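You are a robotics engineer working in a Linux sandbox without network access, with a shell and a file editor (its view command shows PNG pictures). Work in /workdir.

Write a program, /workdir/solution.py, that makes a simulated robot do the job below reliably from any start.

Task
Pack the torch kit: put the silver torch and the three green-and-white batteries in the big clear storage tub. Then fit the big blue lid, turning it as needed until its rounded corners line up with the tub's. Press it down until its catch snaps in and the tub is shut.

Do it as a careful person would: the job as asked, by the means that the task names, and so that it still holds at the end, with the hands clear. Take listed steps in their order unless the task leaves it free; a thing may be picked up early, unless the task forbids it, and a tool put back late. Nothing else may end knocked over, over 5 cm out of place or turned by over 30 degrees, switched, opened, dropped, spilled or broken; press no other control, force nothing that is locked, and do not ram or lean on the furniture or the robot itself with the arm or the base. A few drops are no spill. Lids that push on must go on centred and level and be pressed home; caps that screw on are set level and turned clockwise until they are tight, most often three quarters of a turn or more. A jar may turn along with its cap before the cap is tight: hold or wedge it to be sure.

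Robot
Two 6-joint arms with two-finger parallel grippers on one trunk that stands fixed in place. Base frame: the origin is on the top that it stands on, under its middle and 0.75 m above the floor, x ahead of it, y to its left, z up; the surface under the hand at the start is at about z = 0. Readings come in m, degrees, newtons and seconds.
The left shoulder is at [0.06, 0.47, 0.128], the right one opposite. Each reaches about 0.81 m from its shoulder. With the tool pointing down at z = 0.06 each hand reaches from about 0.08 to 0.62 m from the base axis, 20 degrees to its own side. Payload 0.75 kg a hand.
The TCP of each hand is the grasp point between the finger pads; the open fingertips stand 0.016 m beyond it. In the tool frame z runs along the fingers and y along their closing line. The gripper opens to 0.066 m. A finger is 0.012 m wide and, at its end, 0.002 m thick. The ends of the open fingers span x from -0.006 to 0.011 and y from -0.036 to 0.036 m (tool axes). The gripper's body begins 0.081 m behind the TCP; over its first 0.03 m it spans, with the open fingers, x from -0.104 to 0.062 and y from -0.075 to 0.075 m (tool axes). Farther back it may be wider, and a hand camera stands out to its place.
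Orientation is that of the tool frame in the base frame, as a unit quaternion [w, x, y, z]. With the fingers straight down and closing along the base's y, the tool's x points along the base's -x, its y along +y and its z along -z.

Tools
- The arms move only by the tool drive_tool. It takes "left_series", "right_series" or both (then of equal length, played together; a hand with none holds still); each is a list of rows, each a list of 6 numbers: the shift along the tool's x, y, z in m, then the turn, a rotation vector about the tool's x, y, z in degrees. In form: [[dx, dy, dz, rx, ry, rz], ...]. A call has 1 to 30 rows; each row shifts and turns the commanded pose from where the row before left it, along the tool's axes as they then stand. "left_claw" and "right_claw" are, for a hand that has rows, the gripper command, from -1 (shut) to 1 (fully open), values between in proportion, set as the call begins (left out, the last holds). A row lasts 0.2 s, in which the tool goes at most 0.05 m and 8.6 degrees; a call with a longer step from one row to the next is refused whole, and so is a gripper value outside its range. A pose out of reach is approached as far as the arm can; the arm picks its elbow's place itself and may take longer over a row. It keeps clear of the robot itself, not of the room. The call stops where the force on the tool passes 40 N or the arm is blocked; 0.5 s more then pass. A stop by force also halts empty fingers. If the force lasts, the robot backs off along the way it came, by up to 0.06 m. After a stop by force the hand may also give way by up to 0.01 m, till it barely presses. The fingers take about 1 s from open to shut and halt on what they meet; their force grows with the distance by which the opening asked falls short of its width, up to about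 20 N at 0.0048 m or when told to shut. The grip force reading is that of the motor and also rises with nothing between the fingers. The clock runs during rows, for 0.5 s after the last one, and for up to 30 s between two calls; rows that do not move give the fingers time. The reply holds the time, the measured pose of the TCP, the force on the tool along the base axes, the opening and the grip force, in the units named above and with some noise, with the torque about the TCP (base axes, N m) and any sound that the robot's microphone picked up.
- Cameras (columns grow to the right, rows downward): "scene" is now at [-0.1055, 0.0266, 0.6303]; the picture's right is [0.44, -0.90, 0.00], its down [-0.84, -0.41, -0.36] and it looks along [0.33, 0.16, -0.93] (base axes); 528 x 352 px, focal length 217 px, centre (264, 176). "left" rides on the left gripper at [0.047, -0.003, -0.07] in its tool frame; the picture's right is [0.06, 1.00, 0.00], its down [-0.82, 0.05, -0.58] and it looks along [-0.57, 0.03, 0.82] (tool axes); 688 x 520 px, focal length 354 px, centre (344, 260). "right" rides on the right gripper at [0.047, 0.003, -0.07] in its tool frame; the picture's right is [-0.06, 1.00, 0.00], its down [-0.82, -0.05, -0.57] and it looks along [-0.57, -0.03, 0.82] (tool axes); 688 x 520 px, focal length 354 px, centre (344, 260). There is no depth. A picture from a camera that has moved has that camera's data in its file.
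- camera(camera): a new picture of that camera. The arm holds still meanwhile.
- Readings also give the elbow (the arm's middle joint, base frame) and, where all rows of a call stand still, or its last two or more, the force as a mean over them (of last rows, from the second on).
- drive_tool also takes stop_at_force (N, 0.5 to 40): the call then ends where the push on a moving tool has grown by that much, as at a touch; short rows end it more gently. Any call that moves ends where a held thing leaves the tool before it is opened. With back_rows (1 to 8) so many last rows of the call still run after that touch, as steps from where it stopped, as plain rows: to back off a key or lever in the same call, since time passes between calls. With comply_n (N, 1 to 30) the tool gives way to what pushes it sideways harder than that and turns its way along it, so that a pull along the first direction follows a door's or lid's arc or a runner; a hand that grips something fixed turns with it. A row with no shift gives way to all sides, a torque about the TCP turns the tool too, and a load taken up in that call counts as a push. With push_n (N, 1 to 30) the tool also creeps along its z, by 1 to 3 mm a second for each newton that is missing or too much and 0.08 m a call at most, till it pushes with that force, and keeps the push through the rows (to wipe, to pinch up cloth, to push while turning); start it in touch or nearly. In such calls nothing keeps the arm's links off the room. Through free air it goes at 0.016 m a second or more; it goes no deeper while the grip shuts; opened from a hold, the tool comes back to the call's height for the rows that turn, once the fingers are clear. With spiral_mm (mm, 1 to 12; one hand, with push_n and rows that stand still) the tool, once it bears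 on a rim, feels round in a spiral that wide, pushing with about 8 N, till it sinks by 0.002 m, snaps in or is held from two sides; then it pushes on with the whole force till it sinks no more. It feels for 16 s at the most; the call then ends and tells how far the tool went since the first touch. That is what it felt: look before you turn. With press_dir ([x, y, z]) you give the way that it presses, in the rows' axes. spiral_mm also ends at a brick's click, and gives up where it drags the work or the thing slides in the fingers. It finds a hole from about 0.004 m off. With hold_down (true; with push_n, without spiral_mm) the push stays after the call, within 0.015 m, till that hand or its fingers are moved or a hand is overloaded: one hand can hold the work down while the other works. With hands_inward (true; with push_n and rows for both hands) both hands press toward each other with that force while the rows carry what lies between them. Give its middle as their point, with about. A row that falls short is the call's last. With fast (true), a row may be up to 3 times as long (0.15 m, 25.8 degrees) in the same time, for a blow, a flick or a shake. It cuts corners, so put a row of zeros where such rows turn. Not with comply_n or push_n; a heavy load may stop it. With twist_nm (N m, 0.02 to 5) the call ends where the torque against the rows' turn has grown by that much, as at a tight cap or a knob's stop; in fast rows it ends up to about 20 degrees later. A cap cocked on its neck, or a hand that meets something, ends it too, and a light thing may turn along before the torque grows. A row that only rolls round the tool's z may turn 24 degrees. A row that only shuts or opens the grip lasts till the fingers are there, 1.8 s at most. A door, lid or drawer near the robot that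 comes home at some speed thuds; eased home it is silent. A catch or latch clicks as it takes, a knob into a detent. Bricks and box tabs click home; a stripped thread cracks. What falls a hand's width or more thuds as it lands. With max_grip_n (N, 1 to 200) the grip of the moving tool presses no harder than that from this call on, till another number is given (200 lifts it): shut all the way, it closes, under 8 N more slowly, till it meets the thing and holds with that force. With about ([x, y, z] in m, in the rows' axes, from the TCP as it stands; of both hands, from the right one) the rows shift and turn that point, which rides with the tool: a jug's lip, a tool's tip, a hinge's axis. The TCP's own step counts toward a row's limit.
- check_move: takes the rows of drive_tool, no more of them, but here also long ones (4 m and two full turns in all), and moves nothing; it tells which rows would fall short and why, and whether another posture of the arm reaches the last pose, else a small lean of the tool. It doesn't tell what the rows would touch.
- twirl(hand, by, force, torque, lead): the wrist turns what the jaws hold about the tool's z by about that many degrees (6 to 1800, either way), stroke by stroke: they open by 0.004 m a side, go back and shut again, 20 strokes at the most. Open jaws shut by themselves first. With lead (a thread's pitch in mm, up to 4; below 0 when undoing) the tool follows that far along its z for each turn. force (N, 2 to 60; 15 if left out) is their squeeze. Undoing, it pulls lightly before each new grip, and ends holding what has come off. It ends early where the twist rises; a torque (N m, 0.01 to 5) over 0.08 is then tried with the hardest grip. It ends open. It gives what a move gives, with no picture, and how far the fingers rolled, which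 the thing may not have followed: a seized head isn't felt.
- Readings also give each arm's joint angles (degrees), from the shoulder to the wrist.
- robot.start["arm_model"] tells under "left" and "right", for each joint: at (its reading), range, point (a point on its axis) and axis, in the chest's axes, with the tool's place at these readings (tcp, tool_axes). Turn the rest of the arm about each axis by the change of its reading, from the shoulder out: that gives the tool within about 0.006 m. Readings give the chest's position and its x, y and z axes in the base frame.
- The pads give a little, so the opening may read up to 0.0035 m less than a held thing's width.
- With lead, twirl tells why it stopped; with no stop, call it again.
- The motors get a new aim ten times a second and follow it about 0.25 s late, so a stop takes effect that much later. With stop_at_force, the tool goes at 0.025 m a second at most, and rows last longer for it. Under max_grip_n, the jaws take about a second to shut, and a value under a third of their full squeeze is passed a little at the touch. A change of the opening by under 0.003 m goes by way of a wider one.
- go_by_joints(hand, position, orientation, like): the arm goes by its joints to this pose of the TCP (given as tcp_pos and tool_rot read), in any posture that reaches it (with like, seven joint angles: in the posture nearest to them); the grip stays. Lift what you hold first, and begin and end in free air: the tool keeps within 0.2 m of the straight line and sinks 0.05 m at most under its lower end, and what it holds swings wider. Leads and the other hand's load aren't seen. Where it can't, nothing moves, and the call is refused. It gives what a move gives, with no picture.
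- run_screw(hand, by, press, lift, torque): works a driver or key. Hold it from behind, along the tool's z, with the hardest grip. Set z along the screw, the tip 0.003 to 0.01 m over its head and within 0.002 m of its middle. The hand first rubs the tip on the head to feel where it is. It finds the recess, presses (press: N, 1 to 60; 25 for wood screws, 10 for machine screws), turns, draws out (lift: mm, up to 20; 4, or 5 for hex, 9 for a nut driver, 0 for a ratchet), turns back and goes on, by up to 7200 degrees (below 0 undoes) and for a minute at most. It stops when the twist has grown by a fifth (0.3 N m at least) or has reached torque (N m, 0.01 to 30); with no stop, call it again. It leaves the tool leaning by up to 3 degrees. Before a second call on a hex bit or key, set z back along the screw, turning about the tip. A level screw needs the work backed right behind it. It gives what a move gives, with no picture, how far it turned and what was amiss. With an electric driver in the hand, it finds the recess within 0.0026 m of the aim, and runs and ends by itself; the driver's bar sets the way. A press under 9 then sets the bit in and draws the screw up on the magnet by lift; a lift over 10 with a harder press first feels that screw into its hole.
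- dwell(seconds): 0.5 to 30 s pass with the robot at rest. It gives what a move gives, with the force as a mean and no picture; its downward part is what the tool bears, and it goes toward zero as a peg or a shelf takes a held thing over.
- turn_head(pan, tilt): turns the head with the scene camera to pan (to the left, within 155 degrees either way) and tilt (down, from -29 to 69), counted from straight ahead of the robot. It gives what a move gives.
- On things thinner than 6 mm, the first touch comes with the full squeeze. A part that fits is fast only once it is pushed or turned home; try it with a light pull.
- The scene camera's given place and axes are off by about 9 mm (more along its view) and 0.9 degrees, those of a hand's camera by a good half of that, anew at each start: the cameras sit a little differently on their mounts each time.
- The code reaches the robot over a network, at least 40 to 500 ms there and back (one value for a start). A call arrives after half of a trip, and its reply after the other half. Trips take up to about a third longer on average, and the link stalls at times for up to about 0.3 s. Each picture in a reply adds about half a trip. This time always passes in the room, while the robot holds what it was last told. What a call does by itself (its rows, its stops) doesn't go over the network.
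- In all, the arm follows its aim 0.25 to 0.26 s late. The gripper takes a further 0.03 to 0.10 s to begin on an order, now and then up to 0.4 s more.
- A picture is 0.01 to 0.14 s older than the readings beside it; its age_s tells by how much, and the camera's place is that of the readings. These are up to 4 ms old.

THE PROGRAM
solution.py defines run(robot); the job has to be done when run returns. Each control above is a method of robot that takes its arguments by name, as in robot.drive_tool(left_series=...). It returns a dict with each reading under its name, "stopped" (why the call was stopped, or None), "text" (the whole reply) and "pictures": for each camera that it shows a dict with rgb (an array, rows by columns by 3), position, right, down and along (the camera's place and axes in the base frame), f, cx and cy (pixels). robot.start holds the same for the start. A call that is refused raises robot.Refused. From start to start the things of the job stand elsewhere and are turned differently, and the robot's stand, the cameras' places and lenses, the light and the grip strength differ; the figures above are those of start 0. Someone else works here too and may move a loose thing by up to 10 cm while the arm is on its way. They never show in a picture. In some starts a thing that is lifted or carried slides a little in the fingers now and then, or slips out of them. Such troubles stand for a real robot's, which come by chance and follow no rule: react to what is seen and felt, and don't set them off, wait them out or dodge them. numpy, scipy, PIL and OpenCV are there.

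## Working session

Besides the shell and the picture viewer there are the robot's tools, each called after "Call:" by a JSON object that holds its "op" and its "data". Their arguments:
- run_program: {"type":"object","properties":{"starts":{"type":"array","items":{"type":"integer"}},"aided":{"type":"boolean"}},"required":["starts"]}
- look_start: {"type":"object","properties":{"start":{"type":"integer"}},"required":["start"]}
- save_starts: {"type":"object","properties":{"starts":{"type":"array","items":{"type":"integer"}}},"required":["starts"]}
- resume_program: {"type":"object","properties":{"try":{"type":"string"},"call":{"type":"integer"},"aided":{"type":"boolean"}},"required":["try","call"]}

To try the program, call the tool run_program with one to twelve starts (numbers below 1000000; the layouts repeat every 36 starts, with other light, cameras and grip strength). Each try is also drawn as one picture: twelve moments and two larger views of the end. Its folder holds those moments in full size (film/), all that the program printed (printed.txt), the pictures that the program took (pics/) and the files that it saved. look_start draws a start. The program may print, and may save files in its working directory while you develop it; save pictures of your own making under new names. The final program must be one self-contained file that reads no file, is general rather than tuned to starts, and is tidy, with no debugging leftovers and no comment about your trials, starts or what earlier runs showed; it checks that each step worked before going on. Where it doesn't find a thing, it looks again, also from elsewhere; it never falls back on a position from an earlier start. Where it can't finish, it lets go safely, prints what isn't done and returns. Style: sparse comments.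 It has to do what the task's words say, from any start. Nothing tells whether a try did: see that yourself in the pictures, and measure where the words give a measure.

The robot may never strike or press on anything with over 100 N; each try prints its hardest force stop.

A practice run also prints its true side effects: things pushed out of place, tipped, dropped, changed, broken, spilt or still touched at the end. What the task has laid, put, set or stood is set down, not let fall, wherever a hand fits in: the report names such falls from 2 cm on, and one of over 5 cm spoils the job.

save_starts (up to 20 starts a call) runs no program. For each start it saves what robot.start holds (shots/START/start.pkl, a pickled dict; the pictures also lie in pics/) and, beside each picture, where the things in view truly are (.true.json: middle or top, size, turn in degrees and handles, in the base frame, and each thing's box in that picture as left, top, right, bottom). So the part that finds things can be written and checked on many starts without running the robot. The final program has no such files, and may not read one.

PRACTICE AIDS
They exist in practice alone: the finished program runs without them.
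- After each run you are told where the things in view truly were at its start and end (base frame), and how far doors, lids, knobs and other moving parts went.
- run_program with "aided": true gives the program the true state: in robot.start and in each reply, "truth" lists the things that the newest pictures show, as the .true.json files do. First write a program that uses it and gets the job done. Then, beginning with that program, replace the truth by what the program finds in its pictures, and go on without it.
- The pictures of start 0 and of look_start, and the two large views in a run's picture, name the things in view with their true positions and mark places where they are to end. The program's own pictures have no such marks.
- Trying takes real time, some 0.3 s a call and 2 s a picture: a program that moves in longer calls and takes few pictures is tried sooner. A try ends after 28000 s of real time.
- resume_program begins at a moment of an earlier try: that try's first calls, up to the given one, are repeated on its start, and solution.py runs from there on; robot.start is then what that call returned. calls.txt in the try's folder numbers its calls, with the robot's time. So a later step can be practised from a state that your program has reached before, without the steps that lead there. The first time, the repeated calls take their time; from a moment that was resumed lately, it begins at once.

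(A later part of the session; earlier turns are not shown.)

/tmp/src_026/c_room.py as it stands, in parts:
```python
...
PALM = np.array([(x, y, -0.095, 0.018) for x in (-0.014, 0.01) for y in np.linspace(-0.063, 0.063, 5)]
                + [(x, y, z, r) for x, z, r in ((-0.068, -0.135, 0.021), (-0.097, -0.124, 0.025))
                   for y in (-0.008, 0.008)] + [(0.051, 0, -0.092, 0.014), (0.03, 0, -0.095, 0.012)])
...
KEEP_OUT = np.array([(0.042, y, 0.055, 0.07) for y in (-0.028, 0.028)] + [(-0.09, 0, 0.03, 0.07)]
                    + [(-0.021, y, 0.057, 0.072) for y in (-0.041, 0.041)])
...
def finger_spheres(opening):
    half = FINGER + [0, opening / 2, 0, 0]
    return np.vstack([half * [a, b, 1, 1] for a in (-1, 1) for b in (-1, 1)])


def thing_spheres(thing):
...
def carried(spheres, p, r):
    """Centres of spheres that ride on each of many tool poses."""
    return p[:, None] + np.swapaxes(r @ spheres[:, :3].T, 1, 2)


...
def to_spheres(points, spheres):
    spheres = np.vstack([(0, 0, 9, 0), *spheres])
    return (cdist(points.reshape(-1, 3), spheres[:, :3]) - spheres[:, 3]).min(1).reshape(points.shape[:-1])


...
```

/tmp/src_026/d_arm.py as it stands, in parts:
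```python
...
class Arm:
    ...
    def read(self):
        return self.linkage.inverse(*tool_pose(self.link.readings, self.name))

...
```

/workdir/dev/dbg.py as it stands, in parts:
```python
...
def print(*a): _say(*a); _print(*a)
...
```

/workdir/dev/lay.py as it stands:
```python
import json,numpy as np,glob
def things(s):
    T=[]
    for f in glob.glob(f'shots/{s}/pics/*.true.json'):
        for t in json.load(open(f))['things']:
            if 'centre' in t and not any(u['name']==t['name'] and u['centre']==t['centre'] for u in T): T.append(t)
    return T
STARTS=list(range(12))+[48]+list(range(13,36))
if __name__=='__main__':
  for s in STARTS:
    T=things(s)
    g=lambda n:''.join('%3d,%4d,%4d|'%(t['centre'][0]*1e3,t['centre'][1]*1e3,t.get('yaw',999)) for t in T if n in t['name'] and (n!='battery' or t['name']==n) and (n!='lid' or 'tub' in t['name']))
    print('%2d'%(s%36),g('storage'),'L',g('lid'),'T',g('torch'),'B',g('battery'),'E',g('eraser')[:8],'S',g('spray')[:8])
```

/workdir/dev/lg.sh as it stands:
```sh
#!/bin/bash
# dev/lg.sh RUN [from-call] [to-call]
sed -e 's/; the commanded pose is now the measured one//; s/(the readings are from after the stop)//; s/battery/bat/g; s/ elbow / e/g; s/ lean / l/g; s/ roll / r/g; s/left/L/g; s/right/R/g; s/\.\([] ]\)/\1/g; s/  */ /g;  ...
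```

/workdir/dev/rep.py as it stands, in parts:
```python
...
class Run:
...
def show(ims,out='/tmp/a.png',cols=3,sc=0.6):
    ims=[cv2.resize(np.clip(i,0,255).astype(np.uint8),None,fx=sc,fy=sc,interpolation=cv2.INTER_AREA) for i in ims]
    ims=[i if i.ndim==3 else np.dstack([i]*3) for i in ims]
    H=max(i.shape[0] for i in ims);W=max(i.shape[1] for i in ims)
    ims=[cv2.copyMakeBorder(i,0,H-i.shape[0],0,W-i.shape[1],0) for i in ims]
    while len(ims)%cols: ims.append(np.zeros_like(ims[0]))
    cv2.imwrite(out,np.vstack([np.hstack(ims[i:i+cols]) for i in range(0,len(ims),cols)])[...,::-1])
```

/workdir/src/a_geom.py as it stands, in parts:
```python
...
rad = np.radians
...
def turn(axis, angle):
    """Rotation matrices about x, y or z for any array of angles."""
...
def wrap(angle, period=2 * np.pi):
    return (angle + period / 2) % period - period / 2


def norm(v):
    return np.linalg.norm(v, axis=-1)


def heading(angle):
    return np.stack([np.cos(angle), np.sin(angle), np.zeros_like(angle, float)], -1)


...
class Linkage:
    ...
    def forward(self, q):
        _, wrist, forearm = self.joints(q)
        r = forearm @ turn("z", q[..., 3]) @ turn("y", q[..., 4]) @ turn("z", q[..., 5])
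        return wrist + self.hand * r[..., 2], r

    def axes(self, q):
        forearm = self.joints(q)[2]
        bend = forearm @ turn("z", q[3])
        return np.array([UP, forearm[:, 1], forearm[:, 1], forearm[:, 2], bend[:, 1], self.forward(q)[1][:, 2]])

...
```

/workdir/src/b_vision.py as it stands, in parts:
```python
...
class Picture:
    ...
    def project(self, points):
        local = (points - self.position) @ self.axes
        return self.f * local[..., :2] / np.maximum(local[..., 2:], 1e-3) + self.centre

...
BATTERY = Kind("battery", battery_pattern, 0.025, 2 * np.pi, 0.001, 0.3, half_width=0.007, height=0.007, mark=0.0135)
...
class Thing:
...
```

```bash
cd /workdir && python dev/lay.py | cut -c1-170
```

```text
 0 247,  41, -93| L 173,-270, -90| T 141, 281,  89| B  58, 320,-109|225, 232, 167|156, 462, 139| E 223, 400 S 294, 570
 1 191,  70, -90| L 191,-220, -90| T 231, 256, -16| B  47, 389,   8|309, 468, -41|184, 393,  54| E 241, 450 S 
 2 290,  69, -90| L 290,-221, -90| T 250, 295,-103| B 167, 317,-136|370, 333,-126|196, 455,-127|345,-588, -90|396,-598, -89|369,-635, -93| E 340, 449 S 294, 570
 3 290,-117, -90| L 290,-407, -90| T 239, 113,  95| B 168,  61,-150|295, 214, -78|252, 302,  87| E 340, 263 S 
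 4 184,  20, -90| L 184,-270, -90| T 174, 220, -90| B  74, 186,-155|253, 333, -20| -1, 387, 116| E 234, 400 S 294, 570
 5 240,  62, -90| L  T 250, 284,  63| B  96, 374,  59|145, 337, -82|160, 449,  52|295,-588, -90|319,-635, -93|346,-598, -89| E 290, 442 S 244, 570
 6 290, -80, -90| L 290,-370, -90| T 231, 139,  47| B 108, 202, -67|271, 286, 160|170, 259, -30| E 340, 300 S 325, 570
 7 290, 141, -90| L 290,-149, -90| T 317, 338, 178| B 169, 376,-152|296, 456,-167|172, 544,  29| E  S 294, 620
 8 209,  23, -88| L  T 101, 228,  -2| B  41, 334, -16|318, 194, -35|237, 409, 114|295,-638, -90|319,-685, -93|346,-648, -89| E 290, 396 S 242, 518
 9 207,   8, 176| L 188,-270, -90| T 202, 192, -10| B  51, 336, -51|290, 338,-108|172, 355,-168|345,-588, -90|396,-598, -89|369,-635, -93| E 238, 400 S 294, 570
10 290,-116, -90| L 290,-406, -90| T 246,  54, 171| B 293, 260,-135|216, 132,-160|380, 178,  47| E 340, 264 S 
11 223, 107, 180| L 290,-232, -90| T 190, 288, -15| B 140, 388,  37|341, 261,  -6|264, 434, -53| E 340, 438 S 
12 229,  50,   3| L  T 143, 242, -12| B  69, 345, -12|139, 343, -99|232, 360,   6|295,-638, -90|319,-685, -93|346,-648, -89| E 290, 449 S 238, 512
13 185,  20, -90| L 185,-270, -90| T 173, 197,  13| B  41, 272,  18|153, 427,  67|282, 308,-100| E 235, 400 S 294, 570
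14 290, -57, -90| L 290,-347, -90| T 255, 118,   6| B 122, 157, -40|182, 262, 118|216, 337,  59| E 340, 323 S 294, 620
15 256, -30, -90| L 256,-320, -90| T 305, 153, 170| B 180, 214, -66|350, 277, 110|127, 258,-127| E 306, 350 S 294, 520
16 290, -63, -90| L 290,-353, -90| T 280, 137, -90| B 162, 295, 122|379, 180, -62|281, 347, 114| E 340, 317 S 294, 520
17 208,  30,  81| L 290,-264, -90| T 307, 222,  -7| B 186, 279,  40|366, 315, -91|239, 478,  97|345,-638, -90|396,-648, -89|369,-685, -93| E 340, 406 S 294, 520
18 290,  99, -90| L 290,-191, -90| T 249, 258,   2| B 127, 279,  59|221, 326, 126|160, 411, 169| E 340, 479 S 294, 570
19 229, -83,-178| L 290,-371, -90| T 206,  94,-173| B 296, 255, -82|374, 204, -56|133, 203,  23| E 340, 299 S 
20 244, -58, -99| L 290,-377, -90| T 336, 163,-160| B 133, 161,-117|274, 333,-113|267, 390,-176| E 340, 293 S 294, 570
21 290, -56, -90| L 290,-346, -90| T 323, 157,-130| B 111, 188,   7|243, 360, 100|219, 421, -25|345,-588, -90|396,-598, -89|369,-635, -93| E 340, 324 S 294, 570
22 266, -79, -89| L 290,-345, -90| T 184, 116, 159| B 217, 237,  39|378, 272, 173|240, 385,  -7| E 340, 325 S 294, 570
23 211, -48, -98| L 290,-327, -90| T 250, 205,   2| B 193, 148,   9|371, 278,  -2|276, 310,-152|345,-588, -90|396,-598, -89|369,-635, -93| E 340, 343 S 325, 570
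24 290,  32, -90| L 290,-258, -90| T 280, 232, -90| B 263, 441,-115|201, 248, -60|159, 415, 160| E  S 
25 282,  68, -95| L 290,-203, -90| T 312, 293,  -8| B 186, 500, -20|300, 380, 145|147, 410,  29| E  S 
26 230,  20, -90| L 230,-270, -90| T 220, 220, -90| B 156, 185,  93|346, 382,-120|226, 401,-173|345,-588, -90|396,-598, -89|369,-635, -93| E 280, 400 S 294, 570
27 290, -70, -90| L 290,-360, -90| T 312, 150,  70| B 198,  97, -88|266, 355,  45|221, 239, -72| E 340, 310 S 294, 520
28 290, -45, -90| L 290,-335, -90| T 151, 146, 171| B 274, 370,-141|381, 244,  40|312, 425,  21|345,-588, -90|396,-598, -89|369,-635, -93| E 340, 335 S 294, 570
29 302, -59,  91| L 290,-328, -90| T 314, 108,   1| B 216, 236, 118|343, 215, 156|132, 210, 130| E 340, 342 S 
30 266,  62,  88| L 247,-270, -90| T 149, 225,   2| B 210, 445, 176|329, 297, -66|106, 358,  18|345,-588, -90|396,-598, -89|369,-635, -93| E 297, 400 S 294, 570
31 290, -65, -90| L 290,-355, -90| T 280, 135, -90| B 373, 257,  19|347, 155,-156|375, 320,  82| E 340, 315 S 294, 520
32 290,-101, -90| L 290,-391, -90| T 327,  94,-178| B 379, 169, 152|218, 163,  39|169, 310,-139| E 340, 279 S 
33 290,-139, -90| L 290,-429, -90| T 205,  44,  16| B 123, 229, -84|343, 156, 160|158, 158, 138| E 340, 241 S 
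34 290,-163, -90| L 290,-453, -90| T 280,  37, -90| B 148, 127, -88|350, 121,  97|120, 245,  46| E 340, 217 S 294, 520
35 203,  20, -90| L 203,-270, -90| T 279, 219,  23| B 125, 225,  78|154, 421,  37| 81, 384, -94| E 253, 400 S 244, 570
```

```bash
cd /workdir && for s in 1 5; do echo == $s; W=170 dev/lg.sh 027_start$s 57 | grep -v 'laid\|stock' | tail -42; done
```

```text
== 1
[247 #92] see l bat at [45 272 7] err [3.9 0.3 0 ] yaw -0.6 sc 0.77 dz -0.0
[268 #104] took w 0.0128 from-plan [0.1 -0 0.4] bat at [48 268 59] err [3 -0.4 -0.2] yaw -0.1 sc 0.80
[305 #120] see l bat at [157 432 7] err [4 5 -0] yaw -1.0 sc 0.67 dz 0.0
[311 #123] see l torch at [180 194 18] err [7 -3 0] yaw -0.3 sc 0.78 dz 0.0
[317 #125] sweep ('L e119 c0.6 l19 r14', 'L e134 c5.2 l1 r0', array([195., 361., 46]), array([43., 96., 0]))
[325 #128] agreement 0.71
[346 #141] took w 0.0278 from-plan [-1.2 -0.6 1.2] torch at [190 209 69] err [4.5 -1.1 0.9] yaw -1.8 sc 0.78
[350 #143] see l False dz 0.0
[354 #145] drive trouble stopped in row 5 (L hand): the force on the tool passed its limit at 40 N aim [-40.1 -14.5 140.4 1.4 53.8 -15 ] read [-39.6 -15.1 138.6 2.1 52.5 
[354 #145] Setback: stopped in row 5 (L hand): the force on the tool passed its limit at 40 N 
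[380 #157] see l bat at [157 430 7] err [4 3 -0] yaw -0.2 sc 0.68 dz 0.0
[386 #160] see l torch at [191 192 18] err [3.9 -3.8 0 ] yaw -1.3 sc 0.79 dz 0.0
[393 #162] sweep ('L e114 c0.5 l31 r14', 'L e126 c4.9 l11 r0', array([196., 359., 46]), array([41., 97., 0]))
[401 #165] agreement 0.70
[418 #175] took w 0.0279 from-plan [-0.6 -1.7 0.6] torch at [213 213 70] err [1.2 -3.1 0.3] yaw -2.4 sc 0.79
[422 #177] see l bat at [157 430 7] err [4 3 0] yaw -0.2 sc 0.65 dz -0.0
[428 #180] drive trouble stopped in row 6 (L hand): the force on the tool passed its limit at 40 N aim [-36.6 -1.8 133.2 -2.3 61.8 -10.6] read [-36.2 -1.9 131.4 -1.2 61.1
[428 #180] Setback: stopped in row 6 (L hand): the force on the tool passed its limit at 40 N 
[454 #192] see l bat at [156 429 7] err [3 2 0] yaw -0.4 sc 0.66 dz 0.0
[460 #195] see l torch at [207 189 18] err [8.4 -2.3 0 ] yaw -4.6 sc 0.81 dz 0.0
[466 #197] sweep ('L e132 c1.0 l28 r28', 'L e136 c4.9 l8 r0', array([233., 450., 50]), array([-52., -119., 0]))
[473 #200] agreement 0.68
[493 #213] took w 0.0284 from-plan [1.8 0.3 1.2] torch at [204 218 70] err [6.9 1.7 0.3] yaw -3.0 sc 0.81
[498 #215] see l False dz 0.0
[513 #224] drive trouble stopped in row 21 (L hand): the arm was blocked aim [-50.4 -16.5 143.2 6.7 46.1 -29.6] read [-33.2 -19.6 146.5 8.4 46.9 -1.9] rows 30 pos [207.5 
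[513 #224] Setback: stopped in row 21 (L hand): the arm was blocked
[516 #226] drive trouble stopped in row 3 (L hand): the force on the tool passed its limit at 40 N aim [-33.2 -32.2 129.5 6.2 75 2.4] read [-32.8 -21.1 145.4 8.6 49.2 1.2
[516 #226] Setback: stopped in row 3 (L hand): the force on the tool passed its limit at 40 N 
[519 #228] drive trouble stopped in row 5 (L hand): the held thing L the tool aim [-32.8 -32.3 128 6.7 76.4 5.3] read [-33.6 -26.7 141.9 7.6 57.6 1.6] rows 9 pos [207 396
[519 #228] Setback: stopped in row 5 (L hand): the held thing L the tool
[530 #234] see l False dz 0.0
[530 #234] Setback: no bat where one was expected
[536 #238] see l torch at [226 403 18] err [17.1 -7.8 -8 ] yaw 0.9 sc 0.77 dz 0.0
[539 #244] grip L e125 c1.2 l34 r28 w 0.0294 0.054 place L e78 c0.7 l21 r4 [188.9 0.4 29.4]
[554 #248] agreement 0.11
[554 #248] Setback: the torch is not under the hand
[564 #254] see l torch at [214 411 18] err [5.1 0.2 -8 ] yaw -1.9 sc 0.72 dz 0.0
[568 #258] grip L e119 c1.6 l40 r21 w 0.0294 0.054 place L e95 c1.1 l35 r5 [192.9 1.4 27 ]
[578 #261] agreement 0.00
[578 #261] Setback: the torch is not under the hand
[578 #261] too many setbacks
[578 #261] end
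== 5
[276 #94] see l bat at [153 448 7] err [-7.2 -0.8 0 ] yaw 1.5 sc 0.56 dz 0.3
[299 #104] Setback: the fingers missed the bat
[308 #110] see l bat at [92 374 7] err [-4 0 0] yaw 0.1 sc 0.69 dz 0.0
[317 #117] grip L e123 c2.7 l29 r8 w 0.014 0.034 place L e67 c3.9 l16 r4 [195.7 35.4 33.4]
[326 #120] see l bat at [97 377 7] err [0.8 2.8 0 ] yaw 0.3 sc 0.75 dz 0.1
[349 #131] took w 0.0128 from-plan [-10.1 0.8 -1.5] bat at [84 352 57] err [-3 -0.3 10.9] yaw 5.3 sc 0.69
[361 #136] tub moved 5.3 tub at [238 66 0] err [-3.6 -0.5 0 ] yaw 0.3 sc 204.00
[361 #136] Setback: no place for the bat
[396 #149] see l bat at [150 449 7] err [1.8 1.2 0 ] yaw 0.8 sc 0.57 dz 0.0
[403 #152] see l torch at [254 286 18] err [4 2 0] yaw -1.8 sc 0.80 dz 0.0
[408 #154] sweep ('L e120 c0.4 l14 r0', 'L e131 c8.1 l14 r0', array([179., 361., 17]), array([35., 43., 0]))
[425 #158] agreement -0.00
[425 #158] Setback: the torch is not under the hand
[438 #164] see l bat at [86 385 7] err [-2.9 1.3 0 ] yaw -1.5 sc 0.66 dz 0.0
[443 #170] grip L e120 c3.1 l41 r24 w 0.014 0.032 place L e80 c2.7 l19 r3 [265.3 68.8 39.5]
[460 #174] see l bat at [88 393 7] err [-1.2 8.9 -0 ] yaw -1.2 sc 0.67 dz 0.5
[483 #185] took w 0.0110 from-plan [1 0.8 6.6] bat at [69 349 62] err [-7.4 11.5 11.6] yaw 8.4 sc 0.66
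[496 #188] ['heard: thud']
[496 #188] drive trouble stopped in row 11 (L hand): the held thing L the tool aim [-78.2 12.9 86.8 20 76.6 -20 ] read [-84 3.6 95.6 20.9 84.9 68.1] rows 30 pos [158.9 17
[496 #188] Setback: stopped in row 11 (L hand): the held thing L the tool
[505 #192] see l False dz 0.0
[505 #192] Setback: no bat where one was expected
[513 #197] see l bat at [150 450 7] err [1.8 2.2 0 ] yaw -1.4 sc 0.59 dz 0.0
[517 #199] grip L e118 c8.7 l41 r24 w 0.014 0.034 place L e84 c2.2 l17 r2 [275.5 57.9 41.4]
[524 #202] see l bat at [143 448 7] err [-5.2 0 0 ] yaw 2.0 sc 0.68 dz 0.4
[536 #207] Setback: the fingers came down on something
[545 #212] see l bat at [147 446 7] err [-1.2 -2 -0 ] yaw 0.9 sc 0.60 dz 0.0
[552 #215] see l torch at [188 308 18] err [-2 0 2] yaw -2.0 sc 0.74 dz 0.0
[558 #217] sweep ('L e123 c0.4 l19 r14', 'L e130 c6.9 l14 r0', array([177., 357., 21]), array([50., 62., 0]))
[571 #221] agreement 0.50
[591 #232] took w 0.0276 from-plan [-2.4 -0.8 0.2] torch at [202 317 67] err [-4.5 -1.1 2.4] yaw -2.1 sc 0.74
[599 #234] drive trouble stopped in row 3 (L hand): the force on the tool passed its limit at 47 N aim [-43.4 -8.3 131.5 0.6 70.4 -6.8] read [-41.9 -7.7 129.7 0.9 67.5 -9
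[599 #234] Setback: stopped in row 3 (L hand): the force on the tool passed its limit at 47 N 
[629 #248] see l bat at [148 448 7] err [-0.2 0 0 ] yaw -1.8 sc 0.61 dz 0.0
[634 #251] see l torch at [191 318 18] err [-1.9 2.5 2 ] yaw -3.4 sc 0.78 dz 0.0
[642 #253] sweep ('L e123 c0.3 l19 r14', 'L e131 c6.0 l14 r0', array([174., 358., 21]), array([53., 60., 0]))
[646 #256] agreement 0.59
[667 #267] took w 0.0277 from-plan [-1.3 0.1 -0.2] torch at [207 328 68] err [-2.2 3.1 2.1] yaw -3.2 sc 0.78
[674 #269] drive trouble drive_tool was refused: row 1 steps farther than a row can; nothing moved aim [-44.4 -8.9 131.9 1 70.5 -5.4] read [-43.3 -8.5 129.9 -0.5 67.6 -14
[674 #269] Setback: drive_tool was refused: row 1 steps farther than a row can; nothing moved
[674 #269] too many setbacks
[674 #269] end
```

```bash
cd /workdir && cat dev/rep.py; cat dev/crop.py; cat dev/off.py; cat dev/off2.py
```

```text
import pickle,sys,time,glob
exec(''.join(open(f).read() for f in sorted(glob.glob('src/[a-f]_*.py'))))
np.set_printoptions(precision=1, suppress=True, linewidth=220)
NM={TORCH:'torch',BATTERY:'battery',TUB:'clear storage tub',LID:'blue tub lid'}
class Run:
    def __init__(s,run):
        D=pickle.load(open(glob.glob(f'runs/{run}*/dbg.pkl')[0],'rb')); s.S=S=D['start']; s.plays=D['plays']
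        s.K={h:Linkage(S['arm_model'][h],np.array(S['chest position'])) for h in ('left','right')}
        s.E={h:Eye(h,S,s.K.get(h)) for h in ('left','right','scene')}
        s.P={p['n']:p for p in D['pics']}
    def pic(s,n,errors=None):
        p=s.P[n]; e=s.E[p['cam']]; e.error=(errors or p['errors'])[p['cam']]; return Picture(e,p['data'])
    def true(s,n,kind):
        dz={TUB:.054,LID:.007,TORCH:.004,BATTERY:0}[kind]
        return [Thing(kind,np.array(t['centre'])-dz*UP,turn('z',rad(t['yaw']))) for t in s.P[n]['truth'] or [] if t['name']==NM[kind] and (kind is not BATTERY or t['centre'][1]>-.5)]
def show(ims,out='/tmp/a.png',cols=3,sc=0.6):
    ims=[cv2.resize(np.clip(i,0,255).astype(np.uint8),None,fx=sc,fy=sc,interpolation=cv2.INTER_AREA) for i in ims]
    ims=[i if i.ndim==3 else np.dstack([i]*3) for i in ims]
    H=max(i.shape[0] for i in ims);W=max(i.shape[1] for i in ims)
    ims=[cv2.copyMakeBorder(i,0,H-i.shape[0],0,W-i.shape[1],0) for i in ims]
    while len(ims)%cols: ims.append(np.zeros_like(ims[0]))
    cv2.imwrite(out,np.vstack([np.hstack(ims[i:i+cols]) for i in range(0,len(ims),cols)])[...,::-1])
exec(open('dev/rep.py').read())
ims=[]
for a in sys.argv[1:]:
    run,ns=a.split(':'); R=Run(run)
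    for n in map(int,ns.split(',')):
        pic=R.pic(n); im=np.array(R.P[n]['data']['rgb']).astype(np.float32); im=(255*(im/255)**0.6).astype(np.uint8)
        T=sorted(R.true(n,BATTERY),key=lambda t:norm(t.p[:2]-[.06,.47])); t=T[0] if norm(pic.project(T[0].p)-pic.centre)<norm(pic.project(T[min(1,len(T)-1)].p)-pic.centre)+40 else T[1]
        c=pic.project(t.p); x0,y0=int(np.clip(c[0]-110,0,im.shape[1]-220)),int(np.clip(c[1]-90,0,im.shape[0]-180))
        im=cv2.resize(im[y0:y0+180,x0:x0+220],None,fx=2,fy=2,interpolation=cv2.INTER_CUBIC)
        for u in(-.025,0,.025):
            q=(pic.project(t.p+u*t.r[:,0])-[x0,y0])*2; cv2.circle(im,tuple(int(v) for v in q),2,(255,0,0),-1)
        ray=t.p-pic.position; cv2.putText(im,'%s #%d el%d d%d'%(run[4:],n,np.degrees(np.arcsin(-ray[2]/norm(ray))),norm(ray)*1e3),(4,16),0,.5,(255,255,0)); ims.append(im)
show(ims,cols=3,sc=1)
import pickle,sys,time,glob
exec(''.join(open(f).read() for f in sorted(glob.glob('src/[a-f]_*.py'))))
sys.path.insert(0,'dev'); from lay import things,STARTS
np.set_printoptions(precision=3, suppress=True, linewidth=200)
class FakeLink:
    def __init__(s,S): s.readings=dict(S)
def setq(arm,q):
    p,r=arm.linkage.forward(q); x,y,z,w=Rotation.from_matrix(r).as_quat()
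    arm.link.readings[arm.name+'_tcp_pos']=p; arm.link.readings[arm.name+'_tool_rot']=[w,x,y,z]
def world(s):
    S=pickle.load(open(f'shots/{s}/start.pkl','rb')); T=things(s)
    link=FakeLink(S); room=Room(); rng=np.random.default_rng(0)
    room.arms=[Arm(h,link,room,rng) for h in('left','right')]
    mk=lambda k,t,z:Thing(k,np.array([*t['centre'][:2],z]),turn('z',rad(t['yaw'])))
    room.wall=0.38 if s%36 in(5,8,12) else 0.43
    for t in T:
        n=t['name']
        if 'storage' in n: room.tub=mk(TUB,t,0)
        if n=='blue tub lid': room.lid=mk(LID,t,0)
        if n=='torch': room.things.append(mk(TORCH,t,.018))
        if n=='battery' and t['centre'][1]>0: room.things.append(mk(BATTERY,t,.007))
        if n=='eraser': room.clutter.append(np.array([[*(np.array(t['centre'])+heading(rad(t['yaw']))*u)[:2],0.003,0.013] for u in np.linspace(-.035,.035,5)]))
        if n=='surface spray bottle': room.clutter.append(np.array([[t['centre'][0]+.01,t['centre'][1],z,r] for z,r in((.03,.045),(.075,.045),(.12,.045),(.18,.065))]))
    if room.lid is None: room.lid=Thing(LID,room.tub.p*[1,1,0]+[0.01,-0.29,0],np.eye(3))
    for a in room.arms: setq(a,REST); a.margin=0.02
    return room
def desc(st):
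    r=st.r; return '%s c%.1f e%d l%2d r%2d'%(st.arm.name[0],st.cost,np.degrees(st.entry[2]),np.degrees(np.arccos(-r[2,2])),np.degrees(np.arcsin(abs(r[2,1]))))
def job_for(s):
    room=world(s); job=Job.__new__(Job); job.room=room; job.arms=room.arms; job.rng=room.arms[0].rng; job.setbacks=Counter()
    for a in room.arms: a.reaches=lambda *a:True
    return job
if __name__=='__main__':
  for s in ([int(a) for a in sys.argv[1:]] or STARTS):
    job=job_for(s); room=job.room; t0=time.time(); out='%2d'%(s%36)
    for _ in range(8):
        if not job.loose(): break
        th=min(job.loose(),key=lambda t:(t.kind is TORCH,-job.closest(t.p).radius(t.p))); plan=job.plan_move(th)
        if th.kind is BATTERY and not plan:
            w=job.plan_sweep(th,[t for t in job.loose() if t.kind is TORCH][0])
            if w:
                g,S=w; u=S.stroke/norm(S.stroke); out+=' | SWEEP(%s) %s >%s'%(plan and '%.1f'%plan[0].station.cost,desc(g.station),desc(S))
                t=absolute(g.load,S.p,S.r); out+=' off%d ov%d'%(np.degrees(np.arccos(min(1,abs(u@th.r[:,0])))),1e3*(0.084+(th.p-t.p)@t.r[:,0])); p0=th.p; th.p=th.p+S.stroke-0.012*u; out+=' %s->%s'%((p0[:2]*1e3).round(),(th.p[:2]*1e3).round())
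                th.r=th.r if abs(u@th.r[:,0])>.99 else turn('z',np.arctan2(u[1],u[0])+np.pi/2); continue
            out+=' | NOSWEEP'
        if not plan: out+=' | NONE'; room.forget(th); continue
        g,P=plan
        room.forget(th); room.put(absolute(g.load,P.p,P.r))
        out+=' | %s%s >%s%s'%(desc(g.station),{.066:"E",.03:"s",.034:"S"}.get(g.opening,""),'' if job.in_tub(room.things[-1]) else 'RELAY',desc(P)[1:])
    try: g,seat=job.plan_lid([g for a in job.arms for g in pinches(a,room.lid)]); out+=' | LID %s >%s'%(desc(g.station),desc(seat)[1:])
    except Trouble: out+=' | LID NONE'
    print(out,'%.0fs'%(time.time()-t0),flush=True)
exec(open('dev/off.py').read().split("if __name__")[0])
for s in map(int,sys.argv[1:]):
    job=job_for(s); room=job.room; L=job.arms[0]; torch=[t for t in room.things if t.kind is TORCH][0]
    for th in sorted([t for t in room.things if t.kind is BATTERY],key=lambda t:-L.radius(t.p)):
        if L.radius(th.p)<0.125:
            t0=time.time(); O=sorted(sweeps(L,th,torch),key=lambda o:o[0].station.cost+o[1].cost); print(s,(th.p[:2]*1e3).round(),len(O),'%.0fs'%(time.time()-t0))
            for g,S in O[:2]:
                u=S.stroke/norm(S.stroke); t=absolute(g.load,S.p,S.r)
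                gp=room.gaps(L,L.linkage.inverse(S.p+np.linspace(0,S.stroke,7),S.r),g.width,g.load,[th,torch],True).min(0)
                print('    ',desc(g.station),'>',desc(S),'off%d ov%d'%(np.degrees(np.arccos(min(1,abs(u@th.r[:,0])))),1e3*(0.084+(th.p-t.p)@t.r[:,0])),((th.p+S.stroke)[:2]*1e3).round(),(gp*1e3).round())
        room.forget(th)
```

```bash
cd /workdir && cat > /tmp/t.py <<'E'
exec(open('dev/rep.py').read())
for run,ns in (('027_start13',range(142,147)),('027_start13',range(176,182)),('027_start5',range(231,236))):
    R=Run(run); K=R.K['left']; print(run)
    for p in R.plays:
        if p['n'] in ns:
            f=lambda q:K.forward(q+p['err'][:6])
            print(p['n'],'rows',len(p['aims'])-1,p['o'],'from',f(p['before'])[0]*1e3,'aim',f(p['aims'][-1])[0]*1e3,'to',f(p['after'])[0]*1e3,'z',f(p['after'])[1][:,2].round(2)*100,'x',f(p['after'])[1][:,0].round(2)*100,'F',p['F'],p['w'],(p['stopped'] or '')[:40])
ims=[np.array(Run('027_start13').P[n]['data']['rgb']).astype(np.float32) for n in (143,177,215)]
show([255*(i/255)**.6 for i in ims],cols=3,sc=.7)
E
python /tmp/t.py
```

```text
027_start13
142 rows 14 {} from [198.  211.6  72.3] aim [193.3 363.5  97.7] to [196.2 349.8 100.6] z [   4.   -6. -100.] x [-94.  33.  -6.] F [12.0, -21.4, 2.4] 0.0293 
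144 rows 8 {'stop_at_force': 20} from [196.2 349.8 100.6] aim [194.2 362.7  64.5] to [205.3 362.9  71.2] z [   8.   -2. -100.] x [-91.  40.  -8.] F [20.9, -16.5, 4.1] 0.0328 
145 rows 5 {'stop_at_force': 20} from [205.3 362.9  71.2] aim [192.4 360.7  50.6] to [207.8 352.7  61.1] z [   9.   -5. -100.] x [-91.  40. -10.] F [8.0, -9.5, -7.1] 0.0276 stopped in row 5 (left hand): the force 
027_start13
176 rows 15 {} from [222.3 216.6  73.7] aim [195.  361.5  99.6] to [196.4 346.5  98.7] z [-19.   2. -98.] x [-93.  32.  19.] F [11.0, -20.9, -8.7] 0.0287 
178 rows 7 {'stop_at_force': 20} from [196.4 346.5  98.7] aim [195.7 360.6  65.2] to [200.2 359.   70.4] z [-17.   7. -98.] x [-92.  35.  18.] F [9.1, -20.1, 8.1] 0.0327 
179 rows 4 {'stop_at_force': 20} from [200.2 359.   70.4] aim [194.2 358.6  51.3] to [210.3 359.5  53.8] z [-14.   9. -99.] x [-89.  43.  17.] F [28.4, -20.7, 4.7] 0.032 
180 rows 9 {'stop_at_force': 13} from [210.3 359.5  53.8] aim [194.1 358.7  42.4] to [208.8 354.   48.1] z [-15.   7. -99.] x [-90.  40.  16.] F [4.1, -8.2, -6.4] 0.0302 stopped in row 6 (left hand): the force 
027_start5
231 rows 5 {} from [190.5 315.1  21.2] aim [190.7 315.   21.1] to [189.5 315.2  21.6] z [-30. -15. -94.] x [-29. -93.  24.] F [-0.8, 1.9, -0.5] 0.0276 
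232 rows 8 {} from [189.5 315.2  21.6] aim [211.6 323.4  79. ] to [205.4 324.9  70.8] z [-31. -14. -94.] x [-28. -93.  23.] F [0.3, -2.1, -12.2] 0.0276 
233 rows 30 {} from [205.4 324.9  70.8] aim [176.1 357.4  74.2] to [184.2 340.8  77.9] z [-17.   8. -98.] x [-86.  48.  18.] F [15.6, -27.3, -3.1] 0.0322 
234 rows 4 {} from [184.2 340.8  77.9] aim [175.4 358.8  73.7] to [194.3 348.8  76.7] z [-13.  10. -99.] x [-80.  58.  16.] F [20.8, -18.8, -6.9] 0.035 stopped in row 3 (left hand): the force 
```

View /tmp/a.png

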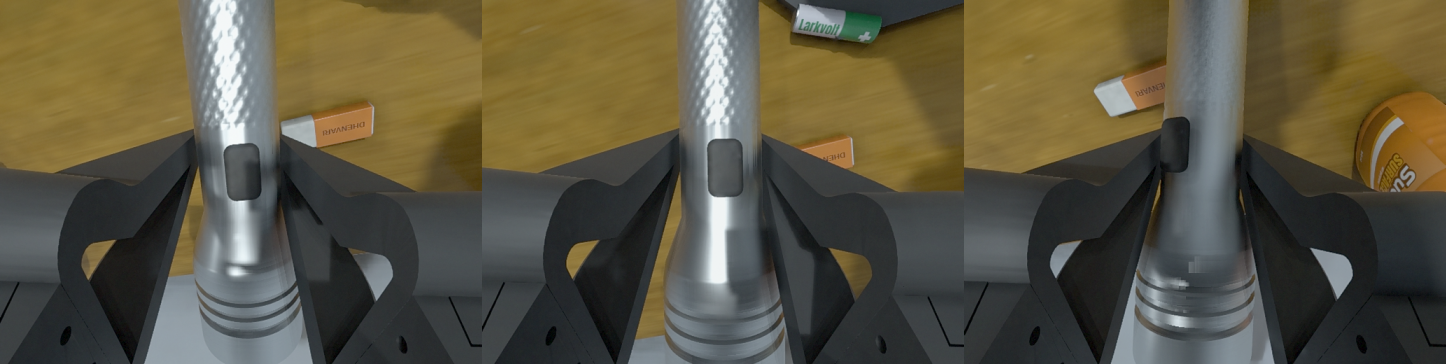

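```bash
cd /workdir && cat > /tmp/t.py <<'E'
exec(open('dev/rep.py').read())
R=Run('027_start13'); ims=[]
for n,p in R.P.items():
    pic=R.pic(n); c=pic.project(np.array([.06,.47,.05])); z=(np.array([.06,.47,.05])-pic.position)@pic.axes[:,2]
    if p['cam']!='scene' and z>0 and 60<c[0]<630 and 20<c[1]<400: print(n,p['cam'],c,pic.position*1e3)
E
python /tmp/t.py; ls runs/027_start13*/ runs/027_start13*/film
```

```text
33 right [505.3 322.8] [ 221.7 -134.6  348.7]
36 right [106.1 244.8] [ 214.3 -123.3  379.5]
38 right [493.6 309.1] [ 130.4 -157.4  254.4]
45 right [304.5 319.9] [  49.1 -251.   297.4]
120 left [205.  29.] [218.7 293.2 233.6]
248 left [409.1 385. ] [240.1 297.4 134.4]
254 left [174.3 273. ] [254.5 361.4 308.8]
261 left [419.5 327.4] [258.1 299.6 112.9]
runs/027_start13/:
calls.txt
ckpt.pkl
dbg.pkl
film
film.png
log.txt
pics
printed.txt
solution.py

runs/027_start13/film:
00_0s.png
01_22s.png
02_40s.png
03_87s.png
04_140s.png
05_157s.png
06_188s.png
07_236s.png
08_326s.png
09_455s.png
10_505s.png
11_579s.png
```

```bash
cd /workdir && cat > /tmp/t.py <<'E'
exec(open('dev/rep.py').read())
R=Run('027_start13'); ims=[]
for n in (254,261):
    pic=R.pic(n); im=np.array(R.P[n]['data']['rgb']).astype(np.float32); im=(255*(im/255)**.45).astype(np.uint8).copy()
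    for z,col in ((0,(255,0,0)),(.05,(0,255,0)),(.1,(0,128,255))):
        for q in pic.project(np.array([.06,.47,z])+.058*heading(np.linspace(0,6.28,60))): cv2.circle(im,tuple(int(v) for v in q),1,col,-1)
    ims.append(im)
im=cv2.imread('runs/027_start13/film/08_326s.png')[...,::-1]; print(im.shape); ims.append(im)
im=cv2.imread('runs/027_start13/film/10_505s.png')[...,::-1]; ims.append(im)
show(ims,cols=2,sc=1)
E
python /tmp/t.py
```

```text
(400, 640, 3)
```

View /tmp/a.png

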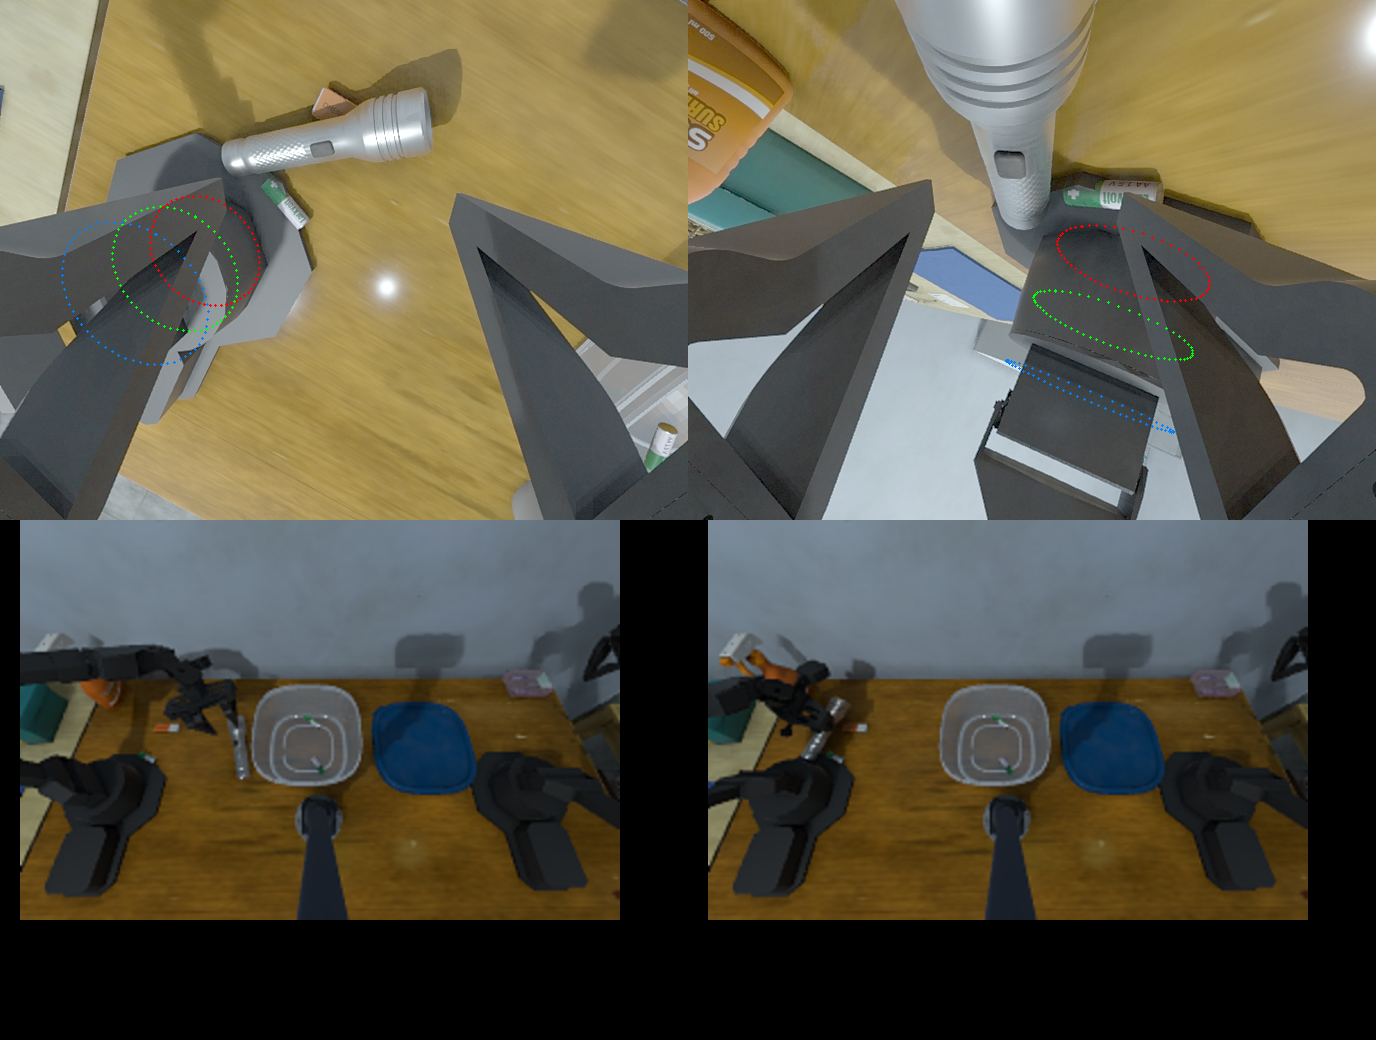

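```bash
cd /workdir && cat > /tmp/t.py <<'E'
exec(open('dev/rep.py').read())
sys.path.insert(0,'dev'); from lay import things,STARTS
S=np.array([.06,.47,0])
for s in STARTS:
    for t in things(s):
        if t['name']=='battery' and norm(np.array(t['centre'][:2])-S[:2])<.125:
            th=Thing(BATTERY,np.array(t['centre']),turn('z',rad(t['yaw']))); sp=thing_spheres(th)
            d=to_spheres(sp[:,:3]-S,[KEEP_OUT])-sp[:,3]; rel=th.p-S
            print(s%36,(th.p*1e3).round(),t['yaw'],'tilt',t.get('tilt'),'r %.0f az %.0f'%(norm(rel[:2])*1e3,np.degrees(np.arctan2(rel[1],rel[0]))),'tang off %.0f'%np.degrees(wrap(rad(t['yaw'])-np.arctan2(rel[1],rel[0])-np.pi/2,np.pi)),'gap',d*1e3)
for run,ns in (('027_start13',(143,177,215)),):
    R=Run(run)
    for n in ns: print(n,[t for t in R.P[n]['truth'] if t['name']=='torch'])
E
python /tmp/t.py; grep -n "" runs/027_start13*/calls.txt | sed -n '142,146p' | cut -c1-400
```

```text
0 [156. 462.   7.] 139.0 tilt 0 r 96 az -5 tang off 54 gap [  7.5   2.2  -2.   -5.1 -11.2]
1 [ 47. 389.   7.] 8.0 tilt 0 r 82 az -99 tang off 17 gap [-12.1 -14.1 -14.5 -13.3 -10.7]
4 [ -1. 387.   7.] 116.0 tilt 0 r 103 az -126 tang off -28 gap [ 5.1  0.8 -2.4 -4.4 -5.2]
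5 [ 96. 374.   7.] 59.0 tilt 0 r 103 az -69 tang off 38 gap [20.5 14.1  6.5 -0.6 -7. ]
5 [160. 449.   7.] 52.0 tilt 0 r 102 az -12 tang off -26 gap [-10.2  -6.4  -1.4   4.5  11.2]
11 [140. 388.   7.] 37.0 tilt 0 r 115 az -46 tang off -7 gap [7.6 5.5 4.6 5.  6.6]
13 [153. 427.   7.] 67.0 tilt 0 r 102 az -25 tang off 2 gap [-4.3 -5.5 -5.4 -3.8 -1. ]
18 [160. 411.   7.] 169.0 tilt 0 r 116 az -31 tang off -70 gap [20.8 12.4  4.4 -3.1 -9.9]
24 [159. 415.   7.] 160.0 tilt 0 r 113 az -29 tang off -81 gap [ 19.   10.4   2.3  -5.4 -12.5]
25 [147. 410.   7.] 29.0 tilt 0 r 106 az -35 tang off -26 gap [-7.7 -6.5 -3.8  0.   4.9]
30 [106. 358.   7.] 18.0 tilt 0 r 121 az -68 tang off -4 gap [24.7 22.6 19.8 18.  17.3]
35 [154. 421.   7.] 37.0 tilt 0 r 106 az -28 tang off -25 gap [-8.5 -6.5 -3.2  1.3  6.8]
35 [ 81. 384.   7.] -94.0 tilt 0 r 89 az -76 tang off 72 gap [-12.7  -6.2   0.3   6.   12.5]
143 [{'name': 'torch', 'centre': [0.184, 0.353, 0.098], 'size': [0.167, 0.044, 0.044], 'yaw': -10.0, 'tilt': 20, 'foot_top_z': [0.048, 0.149], 'handles': [[0.164, 0.357, 0.086]]}]
177 [{'name': 'torch', 'centre': [0.186, 0.35, 0.097], 'size': [0.167, 0.044, 0.044], 'yaw': -13.0, 'tilt': 21, 'foot_top_z': [0.046, 0.149], 'handles': [[0.166, 0.355, 0.086]]}]
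215 [{'name': 'torch', 'centre': [0.225, 0.449, 0.093], 'size': [0.167, 0.044, 0.044], 'yaw': -18.0, 'tilt': 62, 'foot_top_z': [0.014, 0.173], 'handles': [[0.212, 0.456, 0.075]]}]
142:142 350.0 s drive_tool
143:143 350.1 s camera
144:144 352.6 s drive_tool
145:145 354.3 s drive_tool
146:146 355.9 s dwell
```

```bash
cd /workdir && cat > dev/pl.py <<'E'
exec(open('dev/rep.py').read())
for a in sys.argv[1:]:
    run,ns=a.split(':'); lo,hi=map(int,ns.split('-')); R=Run(run); print(run)
    for p in R.plays:
        if lo<=p['n']<=hi:
            K=R.K[p['arm']]; f=lambda q:K.forward(q+p['err'][:6]); bare=np.vstack([finger_spheres(p['w']),PALM])
            g=lambda q:(to_spheres(carried(bare,*K.forward(q[None]))-K.shoulder*[1,1,0],[KEEP_OUT])-bare[:,3]).min()*1e3
            print(p['n'],'r%d'%(len(p['aims'])-1),p['o'].get('stop_at_force',''),'aim',(f(p['aims'][-1])[0]*1e3).round(),'to',(f(p['after'])[0]*1e3).round(),'dq',np.degrees(p['after']-p['aims'][-1]),'F',np.round(p['F']),'w%.1f'%(p['w']*1e3),'ko %.0f/%.0f'%(g(p['aims'][-1]),g(p['after'])),(p['stopped'] or '')[11:30])
E
W=150 dev/lg.sh 027_start5 84 131 | grep -v laid; python dev/pl.py 027_start5:94-104 027_start5:120-131 | sed 's/\.\([] ]\)/\1/g; s/  */ /g'
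```

```text
[262 #89] see l bat at [159 453 7] err [-1 4 0] yaw -2.6 sc 0.68 dz 0.0
[266 #91] grip L e120 c7.2 l36 r24 w 0.014 0.034 place L e79 c4.0 l22 r7 [274.5 85.8 31.4]
[276 #94] see l bat at [153 448 7] err [-7.2 -0.8 0 ] yaw 1.5 sc 0.56 dz 0.3
[299 #104] Setback: the fingers missed the bat
[308 #110] see l bat at [92 374 7] err [-4 0 0] yaw 0.1 sc 0.69 dz 0.0
[317 #117] grip L e123 c2.7 l29 r8 w 0.014 0.034 place L e67 c3.9 l16 r4 [195.7 35.4 33.4]
[326 #120] see l bat at [97 377 7] err [0.8 2.8 0 ] yaw 0.3 sc 0.75 dz 0.1
[349 #131] took w 0.0128 from-plan [-10.1 0.8 -1.5] bat at [84 352 57] err [-3 -0.3 10.9] yaw 5.3 sc 0.69
027_start5
95 r11 20 aim [187 451 40] to [190 450 40] dq [-0.1 0.5 -0.6 0.1 -0 -0 ] F [ 3 -1 5] w34.1 ko 5/8 
96 r7 20 aim [177 457 25] to [182 455 28] dq [-0.4 0.1 -1.3 -0.1 1.1 -0.7] F [ 3 -2 7] w34.1 ko -2/2 
97 r7 13 aim [174 459 17] to [182 455 28] dq [-0.6 -0.9 -2.3 -0.3 3.4 -0.6] F [ 1 -2 6] w34.1 ko -4/2 
98 r2 aim [182 455 28] to [183 454 36] dq [-0.1 0 -1.3 -0.1 2.8 0.1] F [-2 2 -8] w34.1 ko 2/1 
99 r5 aim [182 455 28] to [183 454 36] dq [-0.3 -0 -1.4 -0 2.9 -0.1] F [-0 2 -9] w21.3 ko 4/5 
100 r11 13 aim [174 459 17] to [184 456 23] dq [-0.1 -0.7 -1.8 -0.3 1.5 -0.3] F [ 2 -0 -1] w21.2 ko 0/7 row 11 (left hand):
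101 r6 13 aim [174 458 17] to [181 456 23] dq [ 0.2 -0.7 -1.5 -0.1 1.5 0.1] F [ 3 -1 4] w20.6 ko -0/5 row 4 (left hand): 
102 r4 13 aim [174 458 17] to [181 456 23] dq [-0.4 -0.7 -1.4 0.3 1.4 0.2] F [ 3 -2 5] w20.6 ko -1/5 row 3 (left hand): 
103 r2 aim [181 456 23] to [181 456 23] dq [ 0 -0 -0 -0 0 0] F [ 2 -0 4] w20.6 ko 5/5 
104 r5 aim [181 456 23] to [181 456 23] dq [-0.2 -0.1 0 0 -0 -0.2] F [ 1 1 -0] w0.2 ko 6/6 
027_start5
121 r11 20 aim [ 89 344 38] to [ 89 342 38] dq [-0.5 0.2 -0.3 0.2 -0 -0.5] F [-1 -2 7] w33.5 ko 15/17 
122 r6 20 aim [ 89 352 23] to [ 90 350 23] dq [-0.1 0.4 -0.5 0.3 0.3 0.2] F [-1 -2 7] w33.5 ko 10/12 
123 r5 13 aim [ 88 354 15] to [ 90 353 18] dq [ 0.5 -0.4 -0.6 0 1.1 0.7] F [ 0 2 -2] w33.5 ko 8/10 row 5 (left hand): 
124 r2 13 aim [ 89 354 15] to [ 89 353 18] dq [ 0 -0.4 -0.5 -0.2 1 0.1] F [-0 0 2] w33.6 ko 9/10 row 2 (left hand): 
125 r2 aim [ 89 353 18] to [ 89 353 18] dq [ 0 0.1 -0.1 -0 0.1 0 ] F [1 1 1] w33.6 ko 10/10 
126 r5 aim [ 89 353 18] to [ 89 353 18] dq [-0 -0 -0 -0 0 -0] F [-1 -0 0] w20.8 ko 10/10 
127 r2 13 aim [ 89 354 15] to [ 89 352 17] dq [-0.2 -0.3 -0.4 -0 0.5 -0 ] F [ 2 -4 2] w20.8 ko 10/11 row 2 (left hand): 
128 r1 13 aim [ 89 354 15] to [ 89 352 17] dq [ 0.2 -0.4 -0.5 -0.3 0.5 0.4] F [ 1 -1 12] w20.7 ko 9/11 
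129 r2 aim [ 89 352 17] to [ 89 352 17] dq [ 0 -0 0 0 -0 0] F [-3 3 1] w20.9 ko 11/11 
130 r5 aim [ 89 352 17] to [ 89 352 17] dq [ 0.1 -0 -0 0 0 0 ] F [-0 4 -0] w12.8 ko 12/12 
131 r9 aim [ 86 321 75] to [ 87 326 68] dq [ 0.5 1.5 0.6 0.1 -0.4 0 ] F [ 1 0 -10] w12.8 ko 35/30 
```

```bash
cd /workdir && W=150 dev/lg.sh 027_start0 100 175 | grep -v laid;  W=150 dev/lg.sh 027_start35 80 135 | grep -v laid; for r in 027_start1_ 027_start1/; do ls -d runs/$r* 2>/dev/null; done
```

```text
[278 #104] took w 0.0130 from-plan [-0.2 -0.4 0.4] bat at [62 308 57] err [2.7 2.4 0.2] yaw 0.6 sc 0.70
[314 #119] see l bat at [157 467 7] err [1 5 0] yaw -0.6 sc 0.63 dz 0.0
[318 #122] grip L e115 c8.9 l44 r16 w 0.014 0.03 place L e76 c2.7 l22 r5 [206.6 13.7 41.7]
[327 #125] see l bat at [151 470 7] err [-5 7.6 0 ] yaw -0.7 sc 0.67 dz 0.4
[346 #136] Setback: the fingers missed the bat
[361 #142] see l bat at [147 474 7] err [-0 4.6 0 ] yaw -1.0 sc 0.44 dz 0.0
[367 #145] see l torch at [142 284 18] err [1 3 0] yaw 0.5 sc 0.80 dz 0.0
[372 #147] sweep ('L e122 c1.0 l28 r28', 'L e139 c24.2 l8 r0', array([207., 420., 50]), array([10., 54., 0]))
[379 #150] agreement 0.38
[396 #160] took w 0.0291 from-plan [-1.2 -0 0.1] torch at [167 292 68] err [3 2.3 -0.8] yaw 1.5 sc 0.80
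[402 #162] drive trouble drive_tool was refused: row 1 steps farther than a row can; nothing moved aim [-19.1 -32.6 139.7 -1.7 64.5 -13.2] read [-21 -
[402 #162] Setback: drive_tool was refused: row 1 steps farther than a row can; nothing moved
[265 #87] see l bat at [158 423 7] err [4 2 0] yaw -1.1 sc 0.67 dz 0.0
[269 #89] grip L e118 c7.5 l35 r8 w 0.014 0.034 place L e65 c2.5 l17 r8 [155.7 -1.6 39 ]
[281 #93] see l bat at [152 421 7] err [-1.5 0.1 0 ] yaw 1.5 sc 0.50 dz 0.5
[301 #103] Setback: the fingers missed the bat
[312 #108] see l bat at [155 419 7] err [19.5 -10.9 0 ] yaw -75.3 sc 0.40 dz 0.0
[317 #114] grip L e117 c3.8 l35 r8 w 0.014 0.03 place L e84 c1.8 l18 r10 [146.3 -0.2 38.6]
[328 #117] see l bat at [135 434 7] err [-0.5 4.1 0 ] yaw 3.5 sc 0.46 dz 0.0
[328 #117] Setback: the bat is not under the hand
[345 #124] see l bat at [81 385 7] err [0 1 0] yaw 2.8 sc 0.66 dz 0.0
[350 #128] grip L e116 c5.7 l47 r24 w 0.014 0.03 place L e85 c2.7 l24 r8 [237.3 0.1 42.7]
[361 #132] see l bat at [82 391 7] err [1.2 6.8 0 ] yaw -0.8 sc 0.70 dz 0.3
runs/027_start1/calls.txt
runs/027_start1/ckpt.pkl
runs/027_start1/dbg.pkl
runs/027_start1/film
runs/027_start1/film.png
runs/027_start1/log.txt
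runs/027_start1/pics
runs/027_start1/printed.txt
runs/027_start1/solution.py
```

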